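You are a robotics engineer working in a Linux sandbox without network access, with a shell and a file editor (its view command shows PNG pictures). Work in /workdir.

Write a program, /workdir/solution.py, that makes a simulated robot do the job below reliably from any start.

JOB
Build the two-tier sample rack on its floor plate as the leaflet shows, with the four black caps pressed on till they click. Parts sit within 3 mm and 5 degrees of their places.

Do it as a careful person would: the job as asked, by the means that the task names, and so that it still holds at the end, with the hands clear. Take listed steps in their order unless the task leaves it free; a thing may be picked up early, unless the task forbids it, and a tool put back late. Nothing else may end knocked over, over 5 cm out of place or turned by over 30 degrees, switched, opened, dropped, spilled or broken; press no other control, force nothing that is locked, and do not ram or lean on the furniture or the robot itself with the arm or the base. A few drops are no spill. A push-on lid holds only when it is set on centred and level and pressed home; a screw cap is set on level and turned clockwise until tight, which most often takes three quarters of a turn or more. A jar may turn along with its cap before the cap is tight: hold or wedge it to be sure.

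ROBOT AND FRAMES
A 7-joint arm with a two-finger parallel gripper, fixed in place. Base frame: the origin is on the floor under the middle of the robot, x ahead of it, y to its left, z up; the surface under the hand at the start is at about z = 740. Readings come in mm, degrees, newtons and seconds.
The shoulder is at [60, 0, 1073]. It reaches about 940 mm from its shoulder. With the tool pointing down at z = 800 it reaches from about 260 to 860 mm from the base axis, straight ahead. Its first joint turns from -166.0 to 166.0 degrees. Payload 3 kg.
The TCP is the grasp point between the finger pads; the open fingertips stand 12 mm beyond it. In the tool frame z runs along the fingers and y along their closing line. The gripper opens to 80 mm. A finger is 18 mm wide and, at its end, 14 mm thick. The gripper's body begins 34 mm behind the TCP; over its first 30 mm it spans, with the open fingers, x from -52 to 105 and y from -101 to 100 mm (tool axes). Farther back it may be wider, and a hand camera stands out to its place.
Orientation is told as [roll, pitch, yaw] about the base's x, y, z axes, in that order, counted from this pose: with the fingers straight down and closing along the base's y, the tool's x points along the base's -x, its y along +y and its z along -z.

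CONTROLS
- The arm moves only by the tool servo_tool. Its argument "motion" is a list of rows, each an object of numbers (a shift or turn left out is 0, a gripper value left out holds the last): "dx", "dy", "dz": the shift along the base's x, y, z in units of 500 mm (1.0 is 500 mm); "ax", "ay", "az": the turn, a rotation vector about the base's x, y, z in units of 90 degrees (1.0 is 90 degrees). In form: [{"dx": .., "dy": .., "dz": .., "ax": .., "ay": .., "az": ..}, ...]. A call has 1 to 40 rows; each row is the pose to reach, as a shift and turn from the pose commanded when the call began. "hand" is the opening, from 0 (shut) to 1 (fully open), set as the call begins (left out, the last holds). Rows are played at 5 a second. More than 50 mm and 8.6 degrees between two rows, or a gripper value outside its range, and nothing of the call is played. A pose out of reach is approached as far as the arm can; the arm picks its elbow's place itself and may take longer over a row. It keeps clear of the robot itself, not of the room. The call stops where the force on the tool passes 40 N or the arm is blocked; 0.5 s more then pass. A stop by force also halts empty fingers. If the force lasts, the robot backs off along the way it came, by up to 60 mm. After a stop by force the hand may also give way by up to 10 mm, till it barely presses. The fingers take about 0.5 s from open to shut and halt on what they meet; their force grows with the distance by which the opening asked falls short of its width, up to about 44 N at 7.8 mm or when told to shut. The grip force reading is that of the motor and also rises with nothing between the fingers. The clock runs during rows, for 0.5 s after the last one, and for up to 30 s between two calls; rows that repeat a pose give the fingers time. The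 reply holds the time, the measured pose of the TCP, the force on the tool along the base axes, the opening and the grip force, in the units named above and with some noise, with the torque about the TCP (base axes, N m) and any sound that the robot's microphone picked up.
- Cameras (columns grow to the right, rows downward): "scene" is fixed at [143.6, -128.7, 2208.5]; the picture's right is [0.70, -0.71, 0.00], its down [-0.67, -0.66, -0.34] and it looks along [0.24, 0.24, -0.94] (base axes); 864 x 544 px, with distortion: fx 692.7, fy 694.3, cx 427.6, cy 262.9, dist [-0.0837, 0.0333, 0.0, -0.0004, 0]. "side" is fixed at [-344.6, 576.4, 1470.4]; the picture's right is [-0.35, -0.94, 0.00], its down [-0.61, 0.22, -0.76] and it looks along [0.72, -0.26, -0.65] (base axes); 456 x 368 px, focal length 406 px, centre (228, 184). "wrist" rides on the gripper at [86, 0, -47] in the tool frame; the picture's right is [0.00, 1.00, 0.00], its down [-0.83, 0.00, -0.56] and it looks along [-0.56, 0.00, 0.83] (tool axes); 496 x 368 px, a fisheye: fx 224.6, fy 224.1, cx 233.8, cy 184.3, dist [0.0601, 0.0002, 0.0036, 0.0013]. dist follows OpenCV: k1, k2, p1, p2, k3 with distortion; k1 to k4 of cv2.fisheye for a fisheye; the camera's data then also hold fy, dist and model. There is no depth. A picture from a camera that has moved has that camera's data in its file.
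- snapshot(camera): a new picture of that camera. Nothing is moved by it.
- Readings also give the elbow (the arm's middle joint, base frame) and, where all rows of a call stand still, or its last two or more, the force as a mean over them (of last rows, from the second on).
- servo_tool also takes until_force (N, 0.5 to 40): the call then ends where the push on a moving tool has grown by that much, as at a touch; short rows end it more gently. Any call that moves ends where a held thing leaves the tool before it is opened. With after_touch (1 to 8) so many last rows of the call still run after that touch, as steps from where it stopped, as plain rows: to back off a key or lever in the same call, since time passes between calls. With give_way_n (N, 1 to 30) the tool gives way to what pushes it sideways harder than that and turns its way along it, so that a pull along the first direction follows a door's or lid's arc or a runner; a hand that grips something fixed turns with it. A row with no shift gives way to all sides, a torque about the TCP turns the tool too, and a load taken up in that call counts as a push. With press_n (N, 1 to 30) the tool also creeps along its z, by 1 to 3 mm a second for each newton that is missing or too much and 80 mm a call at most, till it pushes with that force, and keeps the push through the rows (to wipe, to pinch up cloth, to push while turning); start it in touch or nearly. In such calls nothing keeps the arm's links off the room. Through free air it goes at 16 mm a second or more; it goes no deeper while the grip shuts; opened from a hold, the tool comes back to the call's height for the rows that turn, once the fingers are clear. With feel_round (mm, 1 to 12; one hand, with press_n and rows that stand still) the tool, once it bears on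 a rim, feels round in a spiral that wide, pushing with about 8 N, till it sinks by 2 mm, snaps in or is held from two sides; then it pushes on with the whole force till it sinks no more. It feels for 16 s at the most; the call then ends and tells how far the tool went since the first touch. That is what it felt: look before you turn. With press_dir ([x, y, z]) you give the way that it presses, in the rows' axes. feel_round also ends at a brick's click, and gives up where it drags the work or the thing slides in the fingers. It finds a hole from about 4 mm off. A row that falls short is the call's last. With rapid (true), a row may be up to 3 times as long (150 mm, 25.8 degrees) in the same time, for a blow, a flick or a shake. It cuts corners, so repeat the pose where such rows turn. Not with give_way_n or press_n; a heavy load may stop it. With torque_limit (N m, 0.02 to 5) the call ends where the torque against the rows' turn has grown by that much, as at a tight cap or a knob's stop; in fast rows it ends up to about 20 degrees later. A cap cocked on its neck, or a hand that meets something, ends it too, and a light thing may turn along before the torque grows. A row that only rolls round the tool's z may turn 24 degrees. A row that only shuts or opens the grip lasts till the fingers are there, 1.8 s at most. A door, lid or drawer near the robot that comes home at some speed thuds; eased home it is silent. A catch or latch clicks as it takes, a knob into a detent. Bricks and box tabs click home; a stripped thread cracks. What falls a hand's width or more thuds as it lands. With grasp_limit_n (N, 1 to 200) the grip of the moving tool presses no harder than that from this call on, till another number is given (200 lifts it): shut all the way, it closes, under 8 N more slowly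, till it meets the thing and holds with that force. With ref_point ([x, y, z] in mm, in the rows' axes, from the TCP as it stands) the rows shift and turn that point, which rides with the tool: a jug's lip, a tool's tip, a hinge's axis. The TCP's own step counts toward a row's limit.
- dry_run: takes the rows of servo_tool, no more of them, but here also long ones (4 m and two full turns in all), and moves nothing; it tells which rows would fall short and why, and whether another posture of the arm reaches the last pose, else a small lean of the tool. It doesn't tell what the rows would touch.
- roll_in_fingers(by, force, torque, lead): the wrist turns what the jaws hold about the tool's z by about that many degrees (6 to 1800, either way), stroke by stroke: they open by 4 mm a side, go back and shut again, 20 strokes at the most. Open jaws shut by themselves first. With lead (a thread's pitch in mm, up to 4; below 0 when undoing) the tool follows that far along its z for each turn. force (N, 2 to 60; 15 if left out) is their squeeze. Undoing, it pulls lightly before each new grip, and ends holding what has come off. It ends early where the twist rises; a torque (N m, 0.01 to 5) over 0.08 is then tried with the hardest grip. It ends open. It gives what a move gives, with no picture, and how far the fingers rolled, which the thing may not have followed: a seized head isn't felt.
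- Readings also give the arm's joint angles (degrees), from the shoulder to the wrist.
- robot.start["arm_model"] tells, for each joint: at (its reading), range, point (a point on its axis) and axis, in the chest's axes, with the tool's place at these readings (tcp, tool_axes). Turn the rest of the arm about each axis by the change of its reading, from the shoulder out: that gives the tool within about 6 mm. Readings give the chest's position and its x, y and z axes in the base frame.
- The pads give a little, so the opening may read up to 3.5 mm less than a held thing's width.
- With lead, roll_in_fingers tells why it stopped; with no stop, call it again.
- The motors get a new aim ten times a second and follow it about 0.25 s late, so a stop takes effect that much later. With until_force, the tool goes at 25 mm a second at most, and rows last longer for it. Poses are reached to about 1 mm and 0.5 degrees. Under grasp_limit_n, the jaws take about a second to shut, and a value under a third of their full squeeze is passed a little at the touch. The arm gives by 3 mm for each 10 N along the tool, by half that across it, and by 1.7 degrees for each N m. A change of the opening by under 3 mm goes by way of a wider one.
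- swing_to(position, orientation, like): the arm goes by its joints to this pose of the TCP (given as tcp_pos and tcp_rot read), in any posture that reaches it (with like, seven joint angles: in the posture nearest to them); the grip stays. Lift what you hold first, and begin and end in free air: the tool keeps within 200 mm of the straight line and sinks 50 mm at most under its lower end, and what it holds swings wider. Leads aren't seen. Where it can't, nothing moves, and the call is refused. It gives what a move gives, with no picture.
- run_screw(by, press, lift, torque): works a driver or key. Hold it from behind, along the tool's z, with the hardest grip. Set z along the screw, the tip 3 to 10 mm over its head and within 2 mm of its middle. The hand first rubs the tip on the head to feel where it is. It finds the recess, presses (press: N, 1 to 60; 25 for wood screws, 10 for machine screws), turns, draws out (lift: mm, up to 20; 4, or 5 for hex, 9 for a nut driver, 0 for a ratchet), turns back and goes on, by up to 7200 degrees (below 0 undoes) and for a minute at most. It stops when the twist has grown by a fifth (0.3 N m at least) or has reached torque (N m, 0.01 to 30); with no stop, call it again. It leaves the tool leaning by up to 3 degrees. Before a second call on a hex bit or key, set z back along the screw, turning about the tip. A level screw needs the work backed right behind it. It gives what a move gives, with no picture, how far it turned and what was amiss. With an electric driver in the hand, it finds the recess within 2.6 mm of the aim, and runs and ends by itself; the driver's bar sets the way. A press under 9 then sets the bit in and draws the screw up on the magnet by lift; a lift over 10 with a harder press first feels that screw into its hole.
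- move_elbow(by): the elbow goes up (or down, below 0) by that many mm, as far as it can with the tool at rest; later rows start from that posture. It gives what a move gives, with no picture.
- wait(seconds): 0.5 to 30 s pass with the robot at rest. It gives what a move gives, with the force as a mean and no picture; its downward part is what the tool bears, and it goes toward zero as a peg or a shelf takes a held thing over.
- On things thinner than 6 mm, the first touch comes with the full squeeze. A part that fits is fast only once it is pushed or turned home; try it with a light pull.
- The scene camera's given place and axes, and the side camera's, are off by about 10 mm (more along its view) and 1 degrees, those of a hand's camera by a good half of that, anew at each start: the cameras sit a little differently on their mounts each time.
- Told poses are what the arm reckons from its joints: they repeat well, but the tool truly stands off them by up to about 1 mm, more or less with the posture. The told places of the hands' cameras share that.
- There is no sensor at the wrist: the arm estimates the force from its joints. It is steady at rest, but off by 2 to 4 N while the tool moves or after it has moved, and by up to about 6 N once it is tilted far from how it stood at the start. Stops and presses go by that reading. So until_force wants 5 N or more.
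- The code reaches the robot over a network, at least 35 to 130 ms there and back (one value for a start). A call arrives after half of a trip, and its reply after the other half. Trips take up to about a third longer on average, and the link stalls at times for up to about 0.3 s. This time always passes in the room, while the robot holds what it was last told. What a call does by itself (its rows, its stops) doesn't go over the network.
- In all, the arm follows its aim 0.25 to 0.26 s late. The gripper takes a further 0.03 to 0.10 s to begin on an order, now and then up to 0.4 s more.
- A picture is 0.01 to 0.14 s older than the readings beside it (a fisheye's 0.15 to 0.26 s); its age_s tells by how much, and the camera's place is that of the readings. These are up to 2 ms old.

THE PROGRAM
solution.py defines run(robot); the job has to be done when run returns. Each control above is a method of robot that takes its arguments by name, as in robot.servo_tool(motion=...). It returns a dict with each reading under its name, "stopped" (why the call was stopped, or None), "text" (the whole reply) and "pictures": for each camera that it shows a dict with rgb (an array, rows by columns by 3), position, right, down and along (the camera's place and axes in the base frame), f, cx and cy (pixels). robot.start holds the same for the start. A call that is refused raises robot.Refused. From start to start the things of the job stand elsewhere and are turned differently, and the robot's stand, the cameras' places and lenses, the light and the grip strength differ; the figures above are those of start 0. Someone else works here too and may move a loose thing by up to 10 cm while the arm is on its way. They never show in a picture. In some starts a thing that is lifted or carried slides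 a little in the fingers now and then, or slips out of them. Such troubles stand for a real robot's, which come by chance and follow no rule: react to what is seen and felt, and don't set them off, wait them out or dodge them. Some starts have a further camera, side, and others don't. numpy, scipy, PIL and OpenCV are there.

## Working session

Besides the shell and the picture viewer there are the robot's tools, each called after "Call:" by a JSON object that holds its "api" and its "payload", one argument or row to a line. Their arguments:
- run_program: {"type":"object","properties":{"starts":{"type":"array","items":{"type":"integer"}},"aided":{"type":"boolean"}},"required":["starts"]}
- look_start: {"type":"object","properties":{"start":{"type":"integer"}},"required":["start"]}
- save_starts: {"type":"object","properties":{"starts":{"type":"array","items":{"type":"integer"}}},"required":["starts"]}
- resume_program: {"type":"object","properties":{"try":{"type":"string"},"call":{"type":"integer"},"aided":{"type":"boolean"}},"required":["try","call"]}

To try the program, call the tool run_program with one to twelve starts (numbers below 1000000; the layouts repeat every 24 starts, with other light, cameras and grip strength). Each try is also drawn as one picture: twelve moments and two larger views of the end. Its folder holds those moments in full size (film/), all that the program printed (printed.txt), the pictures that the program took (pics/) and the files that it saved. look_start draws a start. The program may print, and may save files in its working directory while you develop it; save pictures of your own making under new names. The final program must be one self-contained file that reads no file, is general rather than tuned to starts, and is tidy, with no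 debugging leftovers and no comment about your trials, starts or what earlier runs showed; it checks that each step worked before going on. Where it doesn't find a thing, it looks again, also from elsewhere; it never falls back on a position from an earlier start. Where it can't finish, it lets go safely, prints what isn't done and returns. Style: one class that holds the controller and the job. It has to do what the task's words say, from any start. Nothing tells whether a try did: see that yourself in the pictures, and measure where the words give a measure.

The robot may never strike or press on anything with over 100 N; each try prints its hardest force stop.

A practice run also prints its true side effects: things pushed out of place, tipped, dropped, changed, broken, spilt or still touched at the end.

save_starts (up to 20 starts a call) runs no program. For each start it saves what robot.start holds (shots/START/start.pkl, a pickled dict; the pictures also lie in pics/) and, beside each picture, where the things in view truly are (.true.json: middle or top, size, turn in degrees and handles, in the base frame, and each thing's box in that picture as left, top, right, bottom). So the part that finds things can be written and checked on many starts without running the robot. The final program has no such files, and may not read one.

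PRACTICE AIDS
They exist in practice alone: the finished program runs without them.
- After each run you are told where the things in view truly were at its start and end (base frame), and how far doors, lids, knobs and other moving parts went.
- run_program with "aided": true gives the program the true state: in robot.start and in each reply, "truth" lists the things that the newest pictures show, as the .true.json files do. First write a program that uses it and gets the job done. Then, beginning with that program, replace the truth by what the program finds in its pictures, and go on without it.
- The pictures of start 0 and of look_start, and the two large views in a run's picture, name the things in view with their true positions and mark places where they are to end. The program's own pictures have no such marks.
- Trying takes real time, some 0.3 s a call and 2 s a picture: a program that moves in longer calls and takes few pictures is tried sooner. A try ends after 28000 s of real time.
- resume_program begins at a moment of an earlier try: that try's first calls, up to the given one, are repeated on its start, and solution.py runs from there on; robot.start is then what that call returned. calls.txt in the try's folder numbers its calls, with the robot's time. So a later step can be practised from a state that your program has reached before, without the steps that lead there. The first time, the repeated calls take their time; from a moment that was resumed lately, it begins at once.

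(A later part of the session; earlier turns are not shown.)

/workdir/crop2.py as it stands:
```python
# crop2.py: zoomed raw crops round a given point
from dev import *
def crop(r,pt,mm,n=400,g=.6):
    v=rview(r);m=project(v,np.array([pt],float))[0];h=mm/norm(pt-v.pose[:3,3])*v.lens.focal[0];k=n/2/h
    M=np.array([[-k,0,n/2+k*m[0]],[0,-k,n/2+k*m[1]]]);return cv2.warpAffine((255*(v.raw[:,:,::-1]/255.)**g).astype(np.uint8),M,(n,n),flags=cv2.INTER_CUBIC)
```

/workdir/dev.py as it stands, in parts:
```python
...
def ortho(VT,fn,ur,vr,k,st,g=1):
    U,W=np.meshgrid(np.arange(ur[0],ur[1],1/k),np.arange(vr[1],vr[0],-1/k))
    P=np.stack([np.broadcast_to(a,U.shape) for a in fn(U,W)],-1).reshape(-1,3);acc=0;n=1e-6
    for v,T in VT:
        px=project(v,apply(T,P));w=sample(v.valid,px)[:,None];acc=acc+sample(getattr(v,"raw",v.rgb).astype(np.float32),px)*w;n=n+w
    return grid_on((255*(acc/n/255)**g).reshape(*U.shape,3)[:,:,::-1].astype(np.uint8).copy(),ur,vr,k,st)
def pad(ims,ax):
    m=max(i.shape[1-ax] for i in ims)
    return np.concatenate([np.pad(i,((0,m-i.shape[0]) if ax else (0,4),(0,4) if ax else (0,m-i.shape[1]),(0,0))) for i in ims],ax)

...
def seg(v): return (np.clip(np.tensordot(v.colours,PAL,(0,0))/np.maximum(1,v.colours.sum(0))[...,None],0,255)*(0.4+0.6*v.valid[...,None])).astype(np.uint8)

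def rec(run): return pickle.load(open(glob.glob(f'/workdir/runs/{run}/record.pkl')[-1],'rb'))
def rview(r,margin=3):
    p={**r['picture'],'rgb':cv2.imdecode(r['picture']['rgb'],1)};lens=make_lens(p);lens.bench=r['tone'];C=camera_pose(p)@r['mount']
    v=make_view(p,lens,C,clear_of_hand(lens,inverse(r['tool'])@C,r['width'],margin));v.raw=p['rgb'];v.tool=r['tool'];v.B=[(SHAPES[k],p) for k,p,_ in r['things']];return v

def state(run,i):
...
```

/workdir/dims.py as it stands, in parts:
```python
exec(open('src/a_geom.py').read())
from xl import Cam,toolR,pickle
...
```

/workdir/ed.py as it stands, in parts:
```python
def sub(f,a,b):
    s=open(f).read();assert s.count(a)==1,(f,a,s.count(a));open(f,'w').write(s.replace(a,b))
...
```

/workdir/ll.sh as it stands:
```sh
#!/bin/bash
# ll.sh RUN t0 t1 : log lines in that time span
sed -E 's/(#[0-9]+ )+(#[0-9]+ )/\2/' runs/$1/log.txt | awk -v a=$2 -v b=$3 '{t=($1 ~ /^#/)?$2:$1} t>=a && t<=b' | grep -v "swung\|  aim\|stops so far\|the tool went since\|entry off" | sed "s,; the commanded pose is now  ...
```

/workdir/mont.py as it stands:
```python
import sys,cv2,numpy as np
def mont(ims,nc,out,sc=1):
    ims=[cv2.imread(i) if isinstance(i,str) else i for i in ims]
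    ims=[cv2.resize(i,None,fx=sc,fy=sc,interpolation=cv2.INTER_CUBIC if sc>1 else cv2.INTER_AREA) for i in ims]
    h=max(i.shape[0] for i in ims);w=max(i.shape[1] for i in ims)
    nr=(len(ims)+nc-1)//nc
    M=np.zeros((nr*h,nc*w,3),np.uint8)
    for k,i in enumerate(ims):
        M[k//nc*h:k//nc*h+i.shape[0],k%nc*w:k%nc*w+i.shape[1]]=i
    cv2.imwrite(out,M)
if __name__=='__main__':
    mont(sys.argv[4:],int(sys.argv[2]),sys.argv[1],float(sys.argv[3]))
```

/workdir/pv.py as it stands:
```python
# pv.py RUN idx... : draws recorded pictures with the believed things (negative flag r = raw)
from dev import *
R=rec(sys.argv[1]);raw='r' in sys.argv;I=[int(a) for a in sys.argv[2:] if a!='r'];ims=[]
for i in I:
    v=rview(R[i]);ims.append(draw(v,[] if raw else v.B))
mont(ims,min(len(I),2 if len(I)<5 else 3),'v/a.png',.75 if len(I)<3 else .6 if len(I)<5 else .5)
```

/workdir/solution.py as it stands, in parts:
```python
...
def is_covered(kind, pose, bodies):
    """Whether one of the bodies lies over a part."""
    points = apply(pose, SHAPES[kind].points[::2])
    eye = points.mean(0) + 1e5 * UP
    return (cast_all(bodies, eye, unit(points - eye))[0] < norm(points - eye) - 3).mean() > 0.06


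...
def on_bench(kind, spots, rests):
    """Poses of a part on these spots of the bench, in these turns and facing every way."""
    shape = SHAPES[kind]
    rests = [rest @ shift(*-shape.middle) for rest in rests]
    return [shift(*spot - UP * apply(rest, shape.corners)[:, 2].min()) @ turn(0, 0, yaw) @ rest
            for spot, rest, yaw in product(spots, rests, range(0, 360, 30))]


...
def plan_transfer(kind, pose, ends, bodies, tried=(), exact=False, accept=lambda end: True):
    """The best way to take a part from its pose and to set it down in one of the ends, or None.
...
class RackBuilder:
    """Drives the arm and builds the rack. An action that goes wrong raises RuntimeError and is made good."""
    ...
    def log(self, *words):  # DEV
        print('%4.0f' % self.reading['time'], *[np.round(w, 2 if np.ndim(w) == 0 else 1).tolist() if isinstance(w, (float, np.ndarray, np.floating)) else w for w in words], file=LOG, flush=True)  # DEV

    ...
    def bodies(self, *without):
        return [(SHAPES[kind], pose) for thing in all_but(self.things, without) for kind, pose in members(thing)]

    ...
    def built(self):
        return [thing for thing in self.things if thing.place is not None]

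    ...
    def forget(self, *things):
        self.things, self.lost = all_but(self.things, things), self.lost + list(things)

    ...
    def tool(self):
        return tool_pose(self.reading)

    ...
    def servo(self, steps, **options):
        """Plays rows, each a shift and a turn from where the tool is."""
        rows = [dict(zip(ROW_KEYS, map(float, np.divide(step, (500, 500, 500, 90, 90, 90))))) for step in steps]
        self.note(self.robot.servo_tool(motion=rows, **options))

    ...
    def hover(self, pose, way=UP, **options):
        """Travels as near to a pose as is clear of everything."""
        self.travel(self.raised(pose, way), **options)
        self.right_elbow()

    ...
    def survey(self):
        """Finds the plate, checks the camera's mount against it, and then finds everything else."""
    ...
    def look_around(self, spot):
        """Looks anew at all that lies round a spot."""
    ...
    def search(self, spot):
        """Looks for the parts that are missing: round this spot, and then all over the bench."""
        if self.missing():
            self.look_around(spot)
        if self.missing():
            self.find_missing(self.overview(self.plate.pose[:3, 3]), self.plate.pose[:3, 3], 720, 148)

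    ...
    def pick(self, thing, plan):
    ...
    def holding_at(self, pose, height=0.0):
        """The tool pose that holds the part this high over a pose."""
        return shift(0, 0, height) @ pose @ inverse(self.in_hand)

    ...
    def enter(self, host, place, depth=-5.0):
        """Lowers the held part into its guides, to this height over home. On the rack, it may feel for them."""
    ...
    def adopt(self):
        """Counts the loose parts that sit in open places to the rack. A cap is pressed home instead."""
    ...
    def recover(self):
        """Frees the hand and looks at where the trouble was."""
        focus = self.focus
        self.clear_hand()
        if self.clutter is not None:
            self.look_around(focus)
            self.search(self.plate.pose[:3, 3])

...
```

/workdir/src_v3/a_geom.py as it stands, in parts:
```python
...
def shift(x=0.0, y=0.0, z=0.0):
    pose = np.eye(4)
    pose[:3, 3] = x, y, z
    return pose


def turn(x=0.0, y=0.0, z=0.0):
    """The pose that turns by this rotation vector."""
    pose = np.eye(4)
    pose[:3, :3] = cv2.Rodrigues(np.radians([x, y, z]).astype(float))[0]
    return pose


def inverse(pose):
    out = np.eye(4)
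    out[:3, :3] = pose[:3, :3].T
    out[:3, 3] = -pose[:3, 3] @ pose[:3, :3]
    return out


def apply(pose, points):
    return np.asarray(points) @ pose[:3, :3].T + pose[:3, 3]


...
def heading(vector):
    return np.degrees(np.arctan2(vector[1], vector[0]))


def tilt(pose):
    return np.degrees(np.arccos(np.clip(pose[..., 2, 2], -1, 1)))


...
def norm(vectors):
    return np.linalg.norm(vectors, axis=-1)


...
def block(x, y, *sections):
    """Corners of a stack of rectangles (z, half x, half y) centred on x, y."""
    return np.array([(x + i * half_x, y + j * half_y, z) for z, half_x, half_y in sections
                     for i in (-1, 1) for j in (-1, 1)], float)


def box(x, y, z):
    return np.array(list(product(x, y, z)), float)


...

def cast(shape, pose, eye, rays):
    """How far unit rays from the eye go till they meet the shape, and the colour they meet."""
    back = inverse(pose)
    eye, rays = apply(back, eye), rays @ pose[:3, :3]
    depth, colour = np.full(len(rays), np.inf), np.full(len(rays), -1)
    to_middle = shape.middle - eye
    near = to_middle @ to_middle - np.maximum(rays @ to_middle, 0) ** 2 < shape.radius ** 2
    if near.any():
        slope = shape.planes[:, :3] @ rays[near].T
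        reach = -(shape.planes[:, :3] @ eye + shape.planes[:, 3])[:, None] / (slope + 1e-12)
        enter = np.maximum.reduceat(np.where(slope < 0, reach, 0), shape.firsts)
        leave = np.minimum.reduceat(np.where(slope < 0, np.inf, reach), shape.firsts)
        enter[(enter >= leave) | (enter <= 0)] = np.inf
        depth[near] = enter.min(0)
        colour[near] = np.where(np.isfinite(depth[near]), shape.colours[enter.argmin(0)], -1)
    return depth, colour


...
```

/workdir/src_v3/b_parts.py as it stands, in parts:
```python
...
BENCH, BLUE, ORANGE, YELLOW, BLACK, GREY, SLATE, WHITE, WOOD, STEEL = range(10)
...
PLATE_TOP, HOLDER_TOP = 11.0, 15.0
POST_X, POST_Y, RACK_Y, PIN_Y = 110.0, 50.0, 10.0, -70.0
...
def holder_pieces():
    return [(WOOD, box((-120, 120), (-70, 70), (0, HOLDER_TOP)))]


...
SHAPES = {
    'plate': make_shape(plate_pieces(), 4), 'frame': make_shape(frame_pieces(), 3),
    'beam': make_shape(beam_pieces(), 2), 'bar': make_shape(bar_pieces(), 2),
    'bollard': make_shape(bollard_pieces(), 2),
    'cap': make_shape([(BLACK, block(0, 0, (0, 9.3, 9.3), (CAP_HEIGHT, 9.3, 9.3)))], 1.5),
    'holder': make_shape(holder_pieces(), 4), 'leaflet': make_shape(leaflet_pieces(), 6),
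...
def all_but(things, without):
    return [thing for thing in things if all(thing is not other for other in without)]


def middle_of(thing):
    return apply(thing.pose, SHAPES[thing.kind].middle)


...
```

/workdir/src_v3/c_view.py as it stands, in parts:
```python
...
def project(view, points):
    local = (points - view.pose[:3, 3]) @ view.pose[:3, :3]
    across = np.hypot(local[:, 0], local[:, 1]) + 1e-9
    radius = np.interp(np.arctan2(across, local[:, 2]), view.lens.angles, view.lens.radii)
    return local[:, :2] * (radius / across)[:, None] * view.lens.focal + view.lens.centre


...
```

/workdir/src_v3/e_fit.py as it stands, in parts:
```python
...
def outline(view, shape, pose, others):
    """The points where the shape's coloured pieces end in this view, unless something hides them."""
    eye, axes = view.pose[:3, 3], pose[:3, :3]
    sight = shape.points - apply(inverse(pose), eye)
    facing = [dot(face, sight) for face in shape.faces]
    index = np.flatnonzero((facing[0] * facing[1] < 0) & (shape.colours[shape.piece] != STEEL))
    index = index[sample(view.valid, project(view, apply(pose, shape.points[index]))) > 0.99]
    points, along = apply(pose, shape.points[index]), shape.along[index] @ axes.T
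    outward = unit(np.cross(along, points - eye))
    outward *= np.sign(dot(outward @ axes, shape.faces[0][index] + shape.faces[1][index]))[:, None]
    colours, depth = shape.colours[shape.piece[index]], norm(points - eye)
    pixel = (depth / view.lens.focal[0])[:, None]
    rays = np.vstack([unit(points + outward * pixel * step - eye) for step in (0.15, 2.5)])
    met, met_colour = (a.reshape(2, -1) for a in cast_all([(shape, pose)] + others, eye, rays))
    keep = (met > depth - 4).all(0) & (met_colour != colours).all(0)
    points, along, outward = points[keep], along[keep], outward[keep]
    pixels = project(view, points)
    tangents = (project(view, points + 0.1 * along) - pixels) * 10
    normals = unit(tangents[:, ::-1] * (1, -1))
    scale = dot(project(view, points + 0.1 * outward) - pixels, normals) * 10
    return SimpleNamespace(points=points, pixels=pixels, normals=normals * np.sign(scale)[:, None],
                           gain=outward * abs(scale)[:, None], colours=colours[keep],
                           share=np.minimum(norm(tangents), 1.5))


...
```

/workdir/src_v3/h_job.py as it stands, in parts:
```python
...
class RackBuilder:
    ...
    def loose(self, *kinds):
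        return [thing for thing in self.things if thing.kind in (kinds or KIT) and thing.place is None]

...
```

```bash
cd /workdir && cat > t21.py <<'E'
from crop2 import *
R=rec('027_start12')
ims=[crop(R[i],np.array([601,36,768.]),110,400,.9) for i in (84,85,86,87,88,90)]
cv2.imwrite('v/a.png',np.vstack([np.hstack(ims[:3]),np.hstack(ims[3:])]))
for t in R[85]['truth']:
    if 'bar' in t['name'] or 'hold' in t['name']: print(t)
E
python3 t21.py
```

```text
{'name': 'deck bar', 'centre': [562.0, -154.0, 831.0], 'size': [26.0, 112.0, 16.0], 'yaw': -91.0, 'tilt': 0, 'foot_top_z': [823.0, 839.0]}
{'name': 'deck bar', 'centre': [601.0, 36.0, 768.0], 'size': [26.0, 112.0, 16.0], 'yaw': 108.0, 'tilt': 149, 'foot_top_z': [755.0, 782.0]}
{'name': 'deck bar', 'centre': [551.0, -596.0, 748.0], 'size': [26.0, 112.0, 16.0], 'yaw': -123.0, 'tilt': 0, 'foot_top_z': [740.0, 756.0]}
{'name': 'deck bar', 'centre': [560.0, -211.0, 831.0], 'size': [26.0, 112.0, 16.0], 'yaw': -91.0, 'tilt': 0, 'foot_top_z': [823.0, 839.0]}
{'name': 'deck bar', 'centre': [560.0, -269.0, 831.0], 'size': [26.0, 112.0, 16.0], 'yaw': -91.0, 'tilt': 0, 'foot_top_z': [823.0, 839.0]}
{'name': 'deck bar', 'centre': [464.0, -757.0, 748.0], 'size': [26.0, 112.0, 16.0], 'yaw': 17.0, 'tilt': 0, 'foot_top_z': [740.0, 756.0]}
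```

View /workdir/v/a.png

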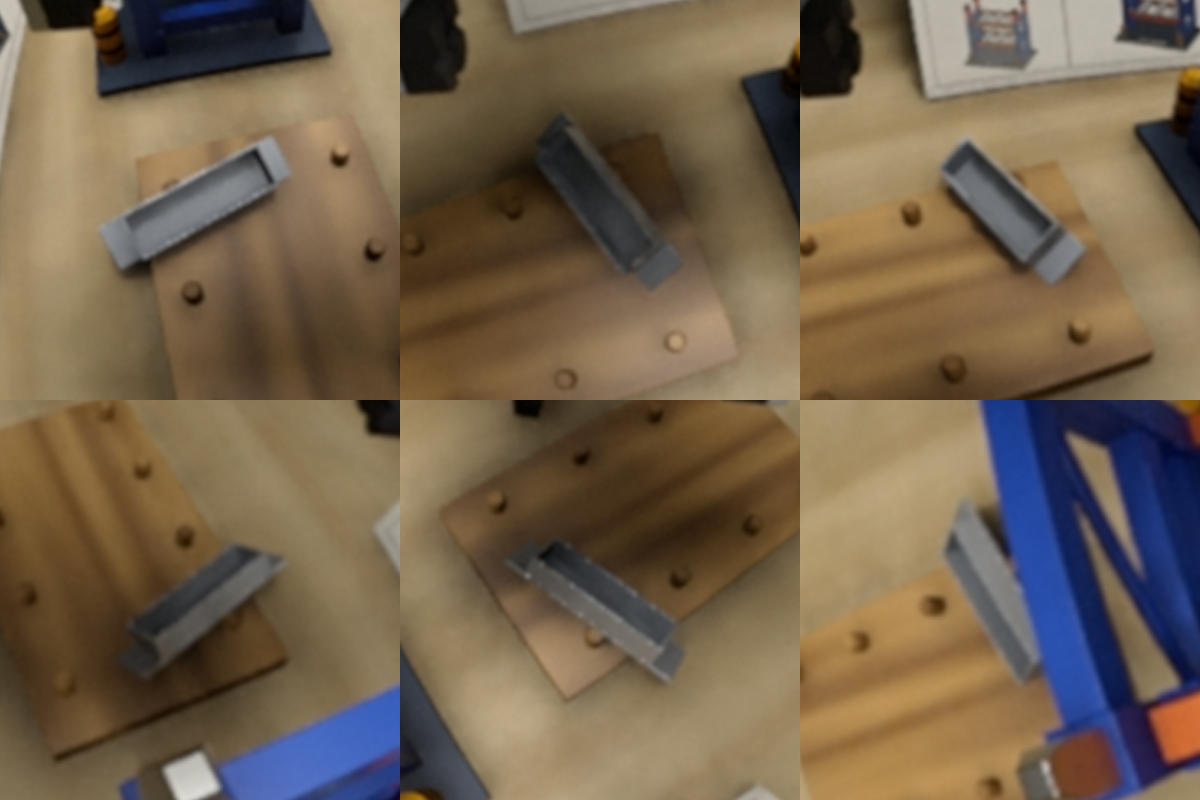

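```bash
cd /workdir; cat t19.py; ls runs; du -sh runs; df -h . | tail -1; nproc; free -g | head -2
```

```text
from dev import *
def sets(R):
    out=[];i=16
    while i<len(R):
        j=i
        while j<len(R) and R[j]['width']>78 and (j==i or R[j]['time']-R[j-1]['time']<9): j+=1
        if j-i>=4: out.append(list(range(max(i,j-5),j)))
        i=max(j,i+1)
    return out
if __name__=='__main__':
  for run in sys.argv[1:]:
    R=rec(run);S=sets(R);res={}
    for I in S[:7]+S[7:][-1:]:
        V=[rview(R[i],5) for i in I];b=state(run,I[-1]);spot=np.mean([v.pose[:3,3]+270*v.pose[:3,2] for v in V],0)
        for t in b.loose()+b.built():
            if norm((middle_of(t)-spot)[:2])<200:
                res.setdefault((t.kind,t.place is not None),[]).append(presence(V,t.kind,t.pose,b.bodies(t)))
        for n in b.open_places()[:3]:
            k,p=PLACES[n];res.setdefault((k,'absent'),[]).append(presence(V,k,b.plate.pose@p,b.bodies()))
    print(run,len(S),*['%s/%s %.2f..%.2f'%(k[0][:3],str(k[1])[0],min(v),max(v)) for k,v in sorted(res.items(),key=str)])
003_start0
004_start20
005_start28
005_start29
005_start30
005_start31
005_start32
005_start33
005_start35
005_start36
005_start39
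005_start40
005_start43
005_start46
006_start4
007_start4
008_start1
009_start1
010_start0
011_start1
011_start2
011_start3
011_start5
011_start6
011_start7
012_start3
013_start2
013_start3
014_start3
015_start3
015_start6
016_start2
016_start4
016_start5
016_start7
017_start7
018_start2
018_start3
019_start3
020_start3
021_start3
022_start3
023_start3
024_start10
024_start11
024_start12
024_start2
024_start23
024_start9
025_start23
026_start23
027_start10
027_start12
027_start15
027_start18
027_start20
027_start23
2.6G	runs
/dev/vda        252G  4.1G   78G   5% /
2
               total        used        free      shared  buff/cache   available
Mem:               3           0           3           0           0           3
```

```bash
cd /workdir && W=200 ./ll.sh 027_start18 1020 1200; echo; W=200 ./ll.sh 027_start10 760 900
```

```text
#121 1026 in hand by [1.6,-0.4,-3.3] [0.0,0.1,-0.1] q 0.8
1031 set down at -0.74 [-0.3,-0.8,4.6] tilt 0.0 [699,-13,755,43,-12,-106]
#122 1036 refit beam None [760,-127,740] by 6.45 q 0.8
1036 PICK beam tilt 0.0 [718,-8.8,755,0.0,-0.0,69] grasp [20,0.0,15] open 30 cost 0.21
#123 1043 refit beam None [761,-126,740] by 1.25 q 0.69
1049 width 11 off [0.4,-0.2,0.3] [1.4,0.1,-0.4]
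#124 1054 in hand by [-0.0,0.1,-3.3] [0.0,-2.3,0.2] q 0.72
1054 rack by [1.0,0.4,0.0] 0.05 q 0.72
#125 1056 in hand by [-0.0,0.0,0.2] [0.0,-0.0,0.0] q 0.8
1056 rack by [-0.4,0.2,0.0] 0.04 q 0.77
1064 seat [-0.0,0.4,-6.1] [0.9,-0.1,-2.0]
#126 1069 rack by [0.1,0.2,0.0] 0.11 q 0.64
1069 PLACED beam [0.0,1.3,-0.0] [-0.0,-0.0,-0.8] q 0.36
1069 TROUBLE a beam is not seen in its place 
#131 1090 rack by [-0.3,-0.6,0.0] -0.23 q 0.55
1090 missing {'beam': 1}
#136 1123 rack by [0.0,-0.0,0.0] 0.03 q 0.59
1123 found beam [547,262,883] 26 rack 0.0
1123 missing {}
1123 PICK beam tilt 26 [543,33,924,11,1.9,-80] grasp [-60,0.0,14] open 30 cost 1.88
#137 1144 refit beam None [546,263,883] by 1.51 q 0.93
1150 width 11 off [0.0,-0.5,0.2] [1.0,0.4,1.3]
#138 1158 in hand by [-0.0,-0.1,-2.8] [-0.0,0.5,-0.1] q 0.7
1158 rack by [-0.7,0.2,0.0] 0.31 q 0.7
1167 seat [-0.9,-0.1,2.9] [0.7,-1.1,1.5]
#139 1171 rack by [0.3,0.1,0.0] -0.36 q 0.67
1171 PLACED beam [-0.0,0.1,0.0] [-0.0,0.0,0.3] q 0.6
1171 PICK bar tilt 0.0 [657,-3.4,754,0.0,-0.0,34] grasp [-0.0,-0.0,14] open 44 cost 0.16
#140 1179 refit bar None [715,-39,740] by 0.96 q 0.98
1184 width 25 off [-0.3,0.2,0.2] [1.6,0.5,0.9]
#141 1189 in hand by [-0.0,0.1,-1.2] [0.0,0.0,0.1] q 0.37
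1189 rack by [0.2,-0.7,0.0] 0.21 q 0.7
#142 1191 in hand by [-0.0,0.1,-0.1] [0.0,0.0,-0.0] q 0.41
1191 rack by [-0.1,0.2,0.0] -0.02 q 0.71
1198 seat [0.0,0.3,1.1] [0.7,0.3,1.9]

 763 seat [-0.5,-0.1,-0.3] [-1.3,1.0,-2.6]
#74  768 rack by [0.2,-0.6,0.0] -0.05 q 0.76
 768 PLACED frame [-0.1,-0.3,0.0] [0.0,0.0,0.3] q 0.77
 768 PICK beam tilt 0.0 [222,10,757,-14,4.3,73] grasp [21,0.0,17] open 30 cost 1.6
#75  783 refit beam None [276,20,740] by 0.18 q 0.9
 784   >> row 2 (row 2: the arm would meet the robot's body; short by 4.0 mm and 0.0 degrees) [301,67,830] 30
 785   >> row 1 (row 1: the arm would meet the robot's body; short by 5.0 mm and 0.0 degrees) [301,67,830] 30
 786   >> row 1 (row 1: the arm would meet the robot's body; short by 5.0 mm and 0.0 degrees) [301,67,830] 30
 786   >> row 1 (row 1: the arm would meet the robot's body; short by 5.0 mm and 0.0 degrees) [301,67,830] 30
 787   >> row 1 (row 1: the arm would meet the robot's body; short by 5.0 mm and 0.0 degrees) [301,67,830] 30
 788   >> row 1 (row 1: the arm would meet the robot's body; short by 5.0 mm and 0.0 degrees) [301,67,830] 30
 789   >> row 1 (row 1: the arm would meet the robot's body; short by 5.0 mm and 0.0 degrees) [301,67,830] 30
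 789 TROUBLE a pose was out of reach 
#80  820 missing {}
 820 PICK beam tilt 0.0 [222,10,757,-14,4.3,73] grasp [-21,0.0,17] open 30 cost 2.3
#81  834 refit beam None [275,20,740] by 0.4 q 0.91
 836   >> row 2 (row 2: the arm would meet the robot's body; short by 4.0 mm and 0.0 degrees) [300,66,830] 30
 836   >> row 1 (row 1: the arm would meet the robot's body; short by 5.0 mm and 0.0 degrees) [300,66,830] 30
 837   >> row 1 (row 1: the arm would meet the robot's body; short by 5.0 mm and 0.0 degrees) [300,66,830] 30
 838   >> row 1 (row 1: the arm would meet the robot's body; short by 5.0 mm and 0.0 degrees) [300,66,830] 30
 839   >> row 1 (row 1: the arm would meet the robot's body; short by 5.0 mm and 0.0 degrees) [300,66,830] 30
 840   >> row 1 (row 1: the arm would meet the robot's body; short by 5.0 mm and 0.0 degrees) [300,66,830] 30
 840   >> row 1 (row 1: the arm would meet the robot's body; short by 5.0 mm and 0.0 degrees) [300,66,830] 30
 840 TROUBLE a pose was out of reach 
#86  870 missing {}
 870 PICK beam tilt 0.0 [214,0.9,757,-29,3.5,83] grasp [-17,0.0,17] open 30 cost 3.11
#87  890 refit beam None [276,20,740] by 0.37 q 0.95
 896 width 11 off [0.0,0.1,0.6] [-1.0,-1.0,1.2]
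```

```bash
cd /workdir && W=200 ./ll.sh 027_start18 900 1027; python3 pv.py 027_start18 121 122 123 124 125 126; python3 - <<'E'
from dev import *
R=rec('027_start18')
for i in (120,121,122,123,124,126):
    print(i,[(t['centre'],t['yaw'],t.get('tilt')) for t in R[i]['truth'] if 'beam' in t['name']], [(apply(p,SHAPES[k].middle).round(1).tolist(),round(heading(p[:3,0]),1)) for k,p,pl in R[i]['things'] if k=='beam' and pl is None])
E
```

```text
#107  924 missing {}
#112  949 missing {}
 949 aside beam None [773,-115,839] 90
 949 PICK beam tilt 90 [645,-15,757,31,-31,-134] grasp [-93,-11,9.0] open 36 cost 12
#113  961 refit beam None [768,-131,746] by 0.52 q 0.97
 967 width 17 off [-0.1,-0.9,0.5] [-0.7,-1.6,1.5]
#114  977 in hand by [0.3,-0.2,-0.6] [-0.1,-0.9,0.2] q 0.97
 983 set down at 0.95 [0.7,-1.4,1.0] tilt 90 [709,-8.9,933,-34,-27,-51]
#119 1006 missing {}
1006 aside beam None [763,-121,740] 0.0
1006 PICK beam tilt 90 [706,-10,888,29,-33,41] grasp [-48,0.0,20] open 30 cost 4.64
#120 1012 refit beam None [773,-112,839] by 1.2 q 0.96
1018 width 11 off [-0.4,-0.2,-0.0] [-0.3,-0.1,1.1]
#121 1026 in hand by [1.6,-0.4,-3.3] [0.0,0.1,-0.1] q 0.8
120 [([631.0, 320.0, 830.0], -47.0, 0), ([631.0, 320.0, 930.0], -46.0, 0), ([559.0, 251.0, 830.0], 133.0, 0), ([763.0, -119.0, 840.0], -91.0, 90)] [([762.8, -119.2, 839.7], np.float64(-138.7))]
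121 [([631.0, 320.0, 830.0], -47.0, 0), ([631.0, 320.0, 930.0], -46.0, 0), ([559.0, 251.0, 830.0], 133.0, 0), ([773.0, -105.0, 815.0], 60.0, 0)] [([763.7, -121.2, 811.1], np.float64(59.7))]
122 [([631.0, 320.0, 830.0], -47.0, 0), ([631.0, 320.0, 930.0], -46.0, 0), ([559.0, 251.0, 830.0], 133.0, 0), ([774.0, -104.0, 751.0], 60.0, 0)] [([763.1, -121.6, 751.5], np.float64(60.0))]
123 [([631.0, 320.0, 830.0], -47.0, 0), ([631.0, 320.0, 930.0], -46.0, 0), ([559.0, 251.0, 830.0], 133.0, 0), ([774.0, -104.0, 751.0], 60.0, 0)] [([760.2, -127.3, 751.5], np.float64(60.3))]
124 [([631.0, 320.0, 830.0], -47.0, 0), ([631.0, 320.0, 930.0], -46.0, 0), ([559.0, 251.0, 830.0], 133.0, 0), ([541.0, 270.0, 992.0], 133.0, 0)] [([558.7, 251.0, 992.5], np.float64(133.4))]
126 [([631.0, 320.0, 830.0], -47.0, 0), ([629.0, 322.0, 931.0], -46.0, 0), ([559.0, 250.0, 830.0], 133.0, 0), ([551.0, 259.0, 893.0], 133.0, 27)] [([558.3, 251.3, 924.4], np.float64(133.4))]
```

View /workdir/v/a.png

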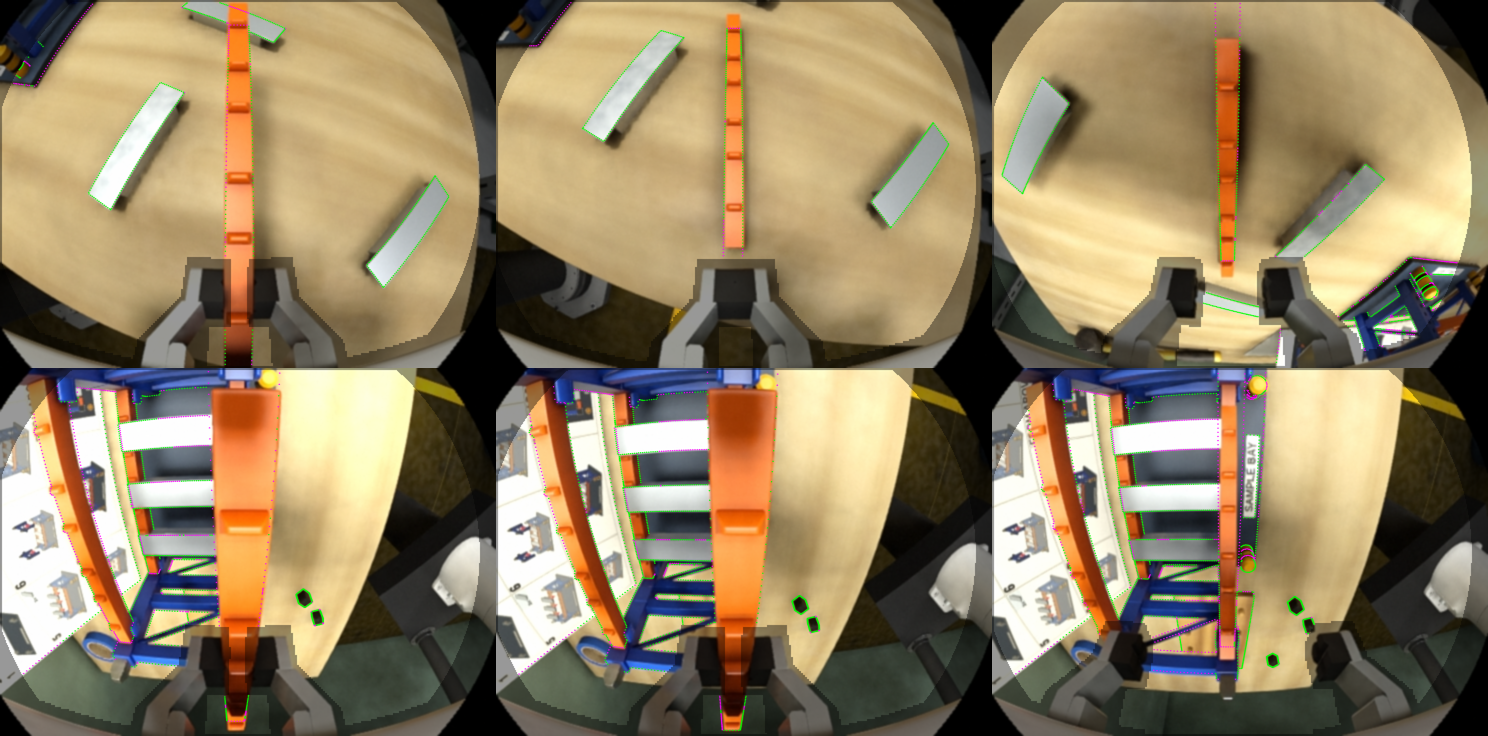

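```bash
cd /workdir && cat > t21.py <<'E'
from crop2 import *
R=rec('027_start12');ims=[]
for i in (84,85,86,87,88):
    v=rview(R[i]);m=project(v,np.array([[601,36,768.]]))[0].astype(int);f=lambda im:cv2.resize(cv2.getRectSubPix(im,(130,130),(float(m[0]),float(m[1]))),(260,260))
    ims.append(np.vstack([f(v.raw[:,:,::-1].copy()),f(seg(v))]))
top=np.hstack(ims)
b=state('027_start12',88);V=[rview(R[i]) for i in (84,85,86,87,88)]
o1=ortho([(v,b.holder.pose) for v in V],lambda u,w:(u,w,15),(-130,130),(-80,80),2.5,20)
o2=ortho([(v,b.holder.pose) for v in V],lambda u,w:(u,w,23),(-130,130),(-80,80),2.5,20)
cv2.imwrite('v/a.png',pad([top,np.hstack([o1,o2])],0))
for run in ['027_start12','027_start10','027_start15','027_start18','027_start20','027_start23']:
    b=state(run,17);print([((inverse(b.holder.pose)@t.pose)[:3,3].round(1).tolist(),round(heading((inverse(b.holder.pose)@t.pose)[:3,0]))) for t in b.loose('frame')])
E
python3 t21.py
```

```text
[([-101.4, -36.1, 9.7], -3), ([6.8, 13.1, 15.0], 166), ([74.8, 12.0, 15.0], -12), ([54.9, -109.0, -0.0], -79)]
[([5.0, -126.3, 0.0], -63), ([-42.2, 36.5, 9.1], -175), ([74.6, 23.4, 15.0], 166), ([177.2, 72.2, 0.0], 25)]
[([107.9, -98.7, -0.0], -81), ([-50.2, 61.3, 8.7], 131), ([187.0, 2.9, -0.0], 42), ([93.3, 134.6, -0.0], -180)]
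[([110.1, 83.9, 9.2], -75), ([-88.1, 0.4, 15.0], -180), ([125.6, -36.2, 8.9], -168), ([-26.4, 0.4, 15.0], -180)]
[([88.8, -0.2, 15.0], 0), ([-33.0, -168.6, 0.0], 164), ([-171.2, 55.6, 8.5], 78), ([-117.3, -190.2, 0.0], 178)]
[([-113.2, 27.8, 9.2], -33), ([-26.4, 0.5, 15.0], 180), ([176.8, 34.5, 0.0], -167), ([97.5, -0.4, 15.0], 180)]
```

View /workdir/v/a.png

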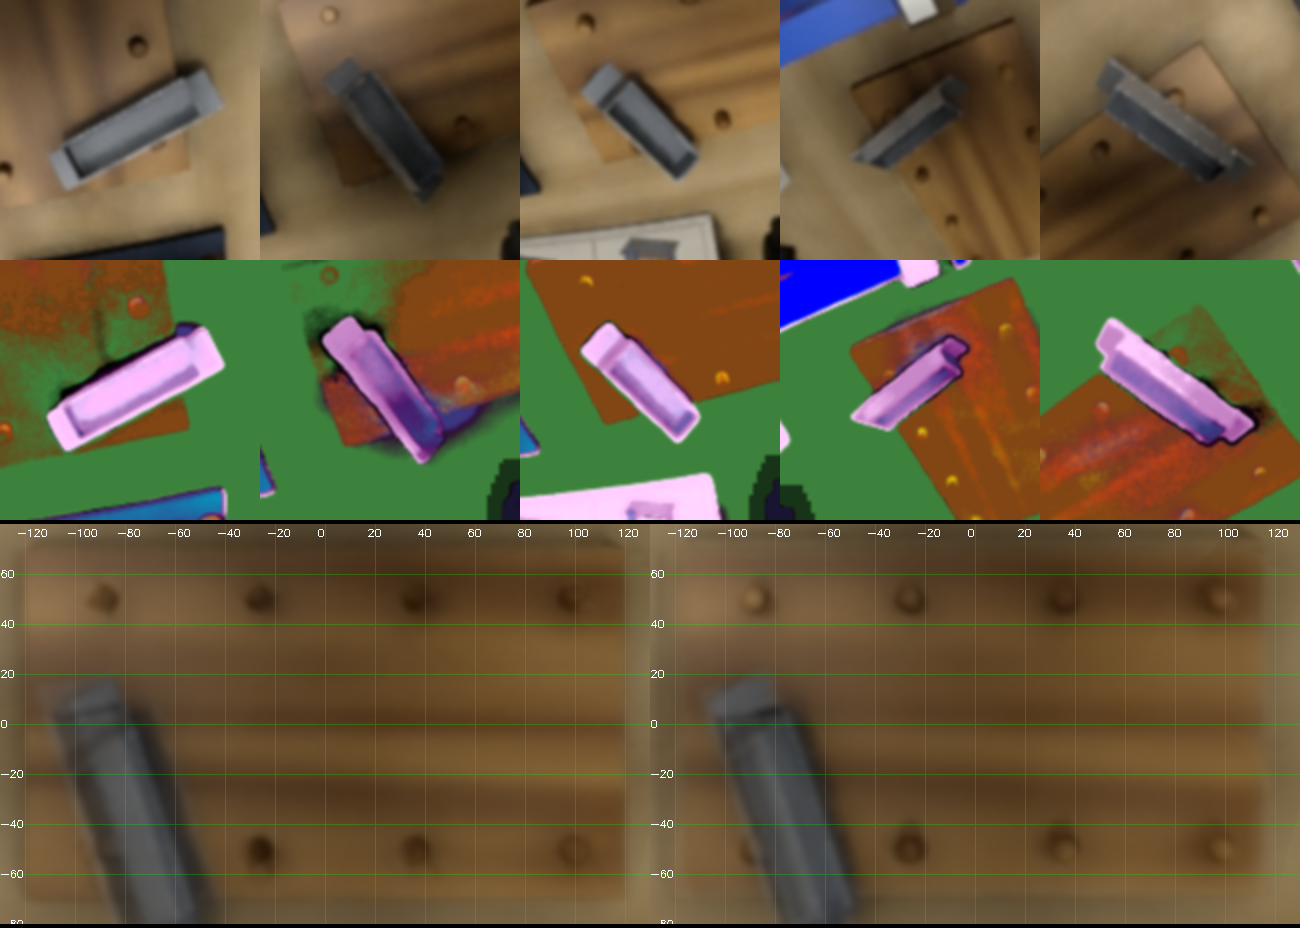

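```bash
cd /workdir && cat ed.py build.sh && python3 - <<'E'
from ed import *
sub('src/a_geom.py','''def cast(shape, pose, eye, rays):''','''def paint(shape, pose):
    """The colours that a shape's pieces show in this pose. An upright bar's underside lies in its shadow."""
    return np.where(shape.colours[0] == GREY and tilt(pose) > 25, GREY, shape.colours)


def cast(shape, pose, eye, rays):''')
sub('src/a_geom.py','shape.colours[enter.argmin(0)], -1)','paint(shape, pose)[enter.argmin(0)], -1)')
sub('src/e_fit.py','''    eye, axes = view.pose[:3, 3], pose[:3, :3]
''','''    eye, axes, colours = view.pose[:3, 3], pose[:3, :3], paint(shape, pose)[shape.piece]
''')
sub('src/e_fit.py','(shape.colours[shape.piece] != STEEL)','(colours != STEEL)')
sub('src/e_fit.py','colours, depth = shape.colours[shape.piece[index]], norm','colours, depth = colours[index], norm')
sub('src/b_parts.py','''    return [(WOOD, box((-120, 120), (-70, 70), (0, HOLDER_TOP)))]
''','''    return [(WOOD, box((-120, 120), (-70, 70), (0, HOLDER_TOP)))] + [
        (STEEL, block(x, y, (HOLDER_TOP, 9, 1.5), (HOLDER_TOP + 8, 9, 1.5)))
        for x in (-93, -31, 31, 93) for y in (-POST_Y, POST_Y)]
''')
E
cat > x15.py <<'E'
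def build(self):
    self.work_until = None
    self.survey(); self.focus = self.holder.pose[:3, 3]; self.search(self.focus)
    rng = np.random.default_rng(int(abs(self.mount[0, 3]) * 1e4))
    frames = sorted(self.loose('frame'), key=lambda t: tilt(t.pose))
    for n, f in enumerate(frames): f.latches = n >= 2
    def guarded(action):
        try: action()
        except Exception as e:
            self.log('TROUBLE', str(e), '' if type(e) is RuntimeError else 'BUG ' + traceback.format_exc())
            with suppress(Exception): self.recover()
    def drop(thing):
        plan = plan_transfer(thing.kind, thing.pose, on_bench(thing.kind, [self.plate.pose[:3, 3] + (0, 0, 260)], [turn()]), self.bodies(thing), exact=True)
        if not plan or is_covered(thing.kind, thing.pose, self.bodies(thing)): return
        self.pick(thing, plan)
        u = rng.random(); others = all_but(self.loose(), [thing])
        at = (apply(self.plate.pose, rng.uniform((-150, -90, 0), (150, 100, 0))) if u < .55 else
              apply(self.holder.pose, rng.uniform((-125, -75, 0), (125, 75, 0))) if u < .8 else
              min((middle_of(others[k]) for k in rng.integers(len(others), size=2)), key=lambda p: norm(p - self.plate.pose[:3, 3])))
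        self.hover(self.holding_at(shift(*at[:2] - plan.end[:2, 3], -200) @ plan.end))
        self.log('INJECTED DROP', thing.kind, apply(inverse(self.plate.pose), self.tool[:3, 3]))
        self.held = None; self.forget(thing)
        self.servo([(0, 0, 0, 0, 0, 0)] + [np.r_[rng.uniform(-15, 15, 2), 0, rng.uniform(-4, 4, 3)]] * 3, hand=float(self.grip_width + 8) / 80)
        self.look_around(self.tool[:3, 3])
        self.lost = []
    for _ in range(40):
        if len(self.built()) < [4, 6, 9, 9, 11, 13][int(rng.bit_generator.state['state']['state'] % 6)]: guarded(self.work); self.adopt()
    things = self.loose()
    things = [things[k] for k in rng.permutation(len(things))]
    for thing in sorted(things, key=lambda t: t.kind == 'cap' and rng.random() < .5)[:9]:
        if any(thing is t for t in self.things): guarded(lambda: drop(thing))
RackBuilder.build = build
E
./build.sh dev "$(cat x15.py)"; python3 -c "import ast;ast.parse(open('solution.py').read())"
```

```text
def sub(f,a,b):
    s=open(f).read();assert s.count(a)==1,(f,a,s.count(a));open(f,'w').write(s.replace(a,b))
def between(path,start,end,new):
    s=open(path).read();i=s.index(start);j=s.index(end,i);open(path,'w').write(s[:i]+new+s[j:])
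#!/bin/bash
# build.sh -> dev build; build.sh final -> strips DEV lines
cd /workdir; cat src/*.py > solution.py
if [ "$1" = final ]; then python3 - <<'P'
import re
s=''.join(l for l in open('solution.py') if not l.rstrip().endswith('# DEV'))
s=s.replace('      RackBuilder(robot).build()','    RackBuilder(robot).build()')
s=re.sub(r'\n{4,}','\n\n\n',s);s=re.sub(r'\n\n\n(    \S)',r'\n\n\1',s).rstrip()+'\n'
open('solution.py','w').write(s)
P
fi
if [ "$1" = dev ]; then printf '%s\n' "$2" >> solution.py; fi
python3 -m py_compile solution.py && wc -l solution.py
2008 solution.py
```

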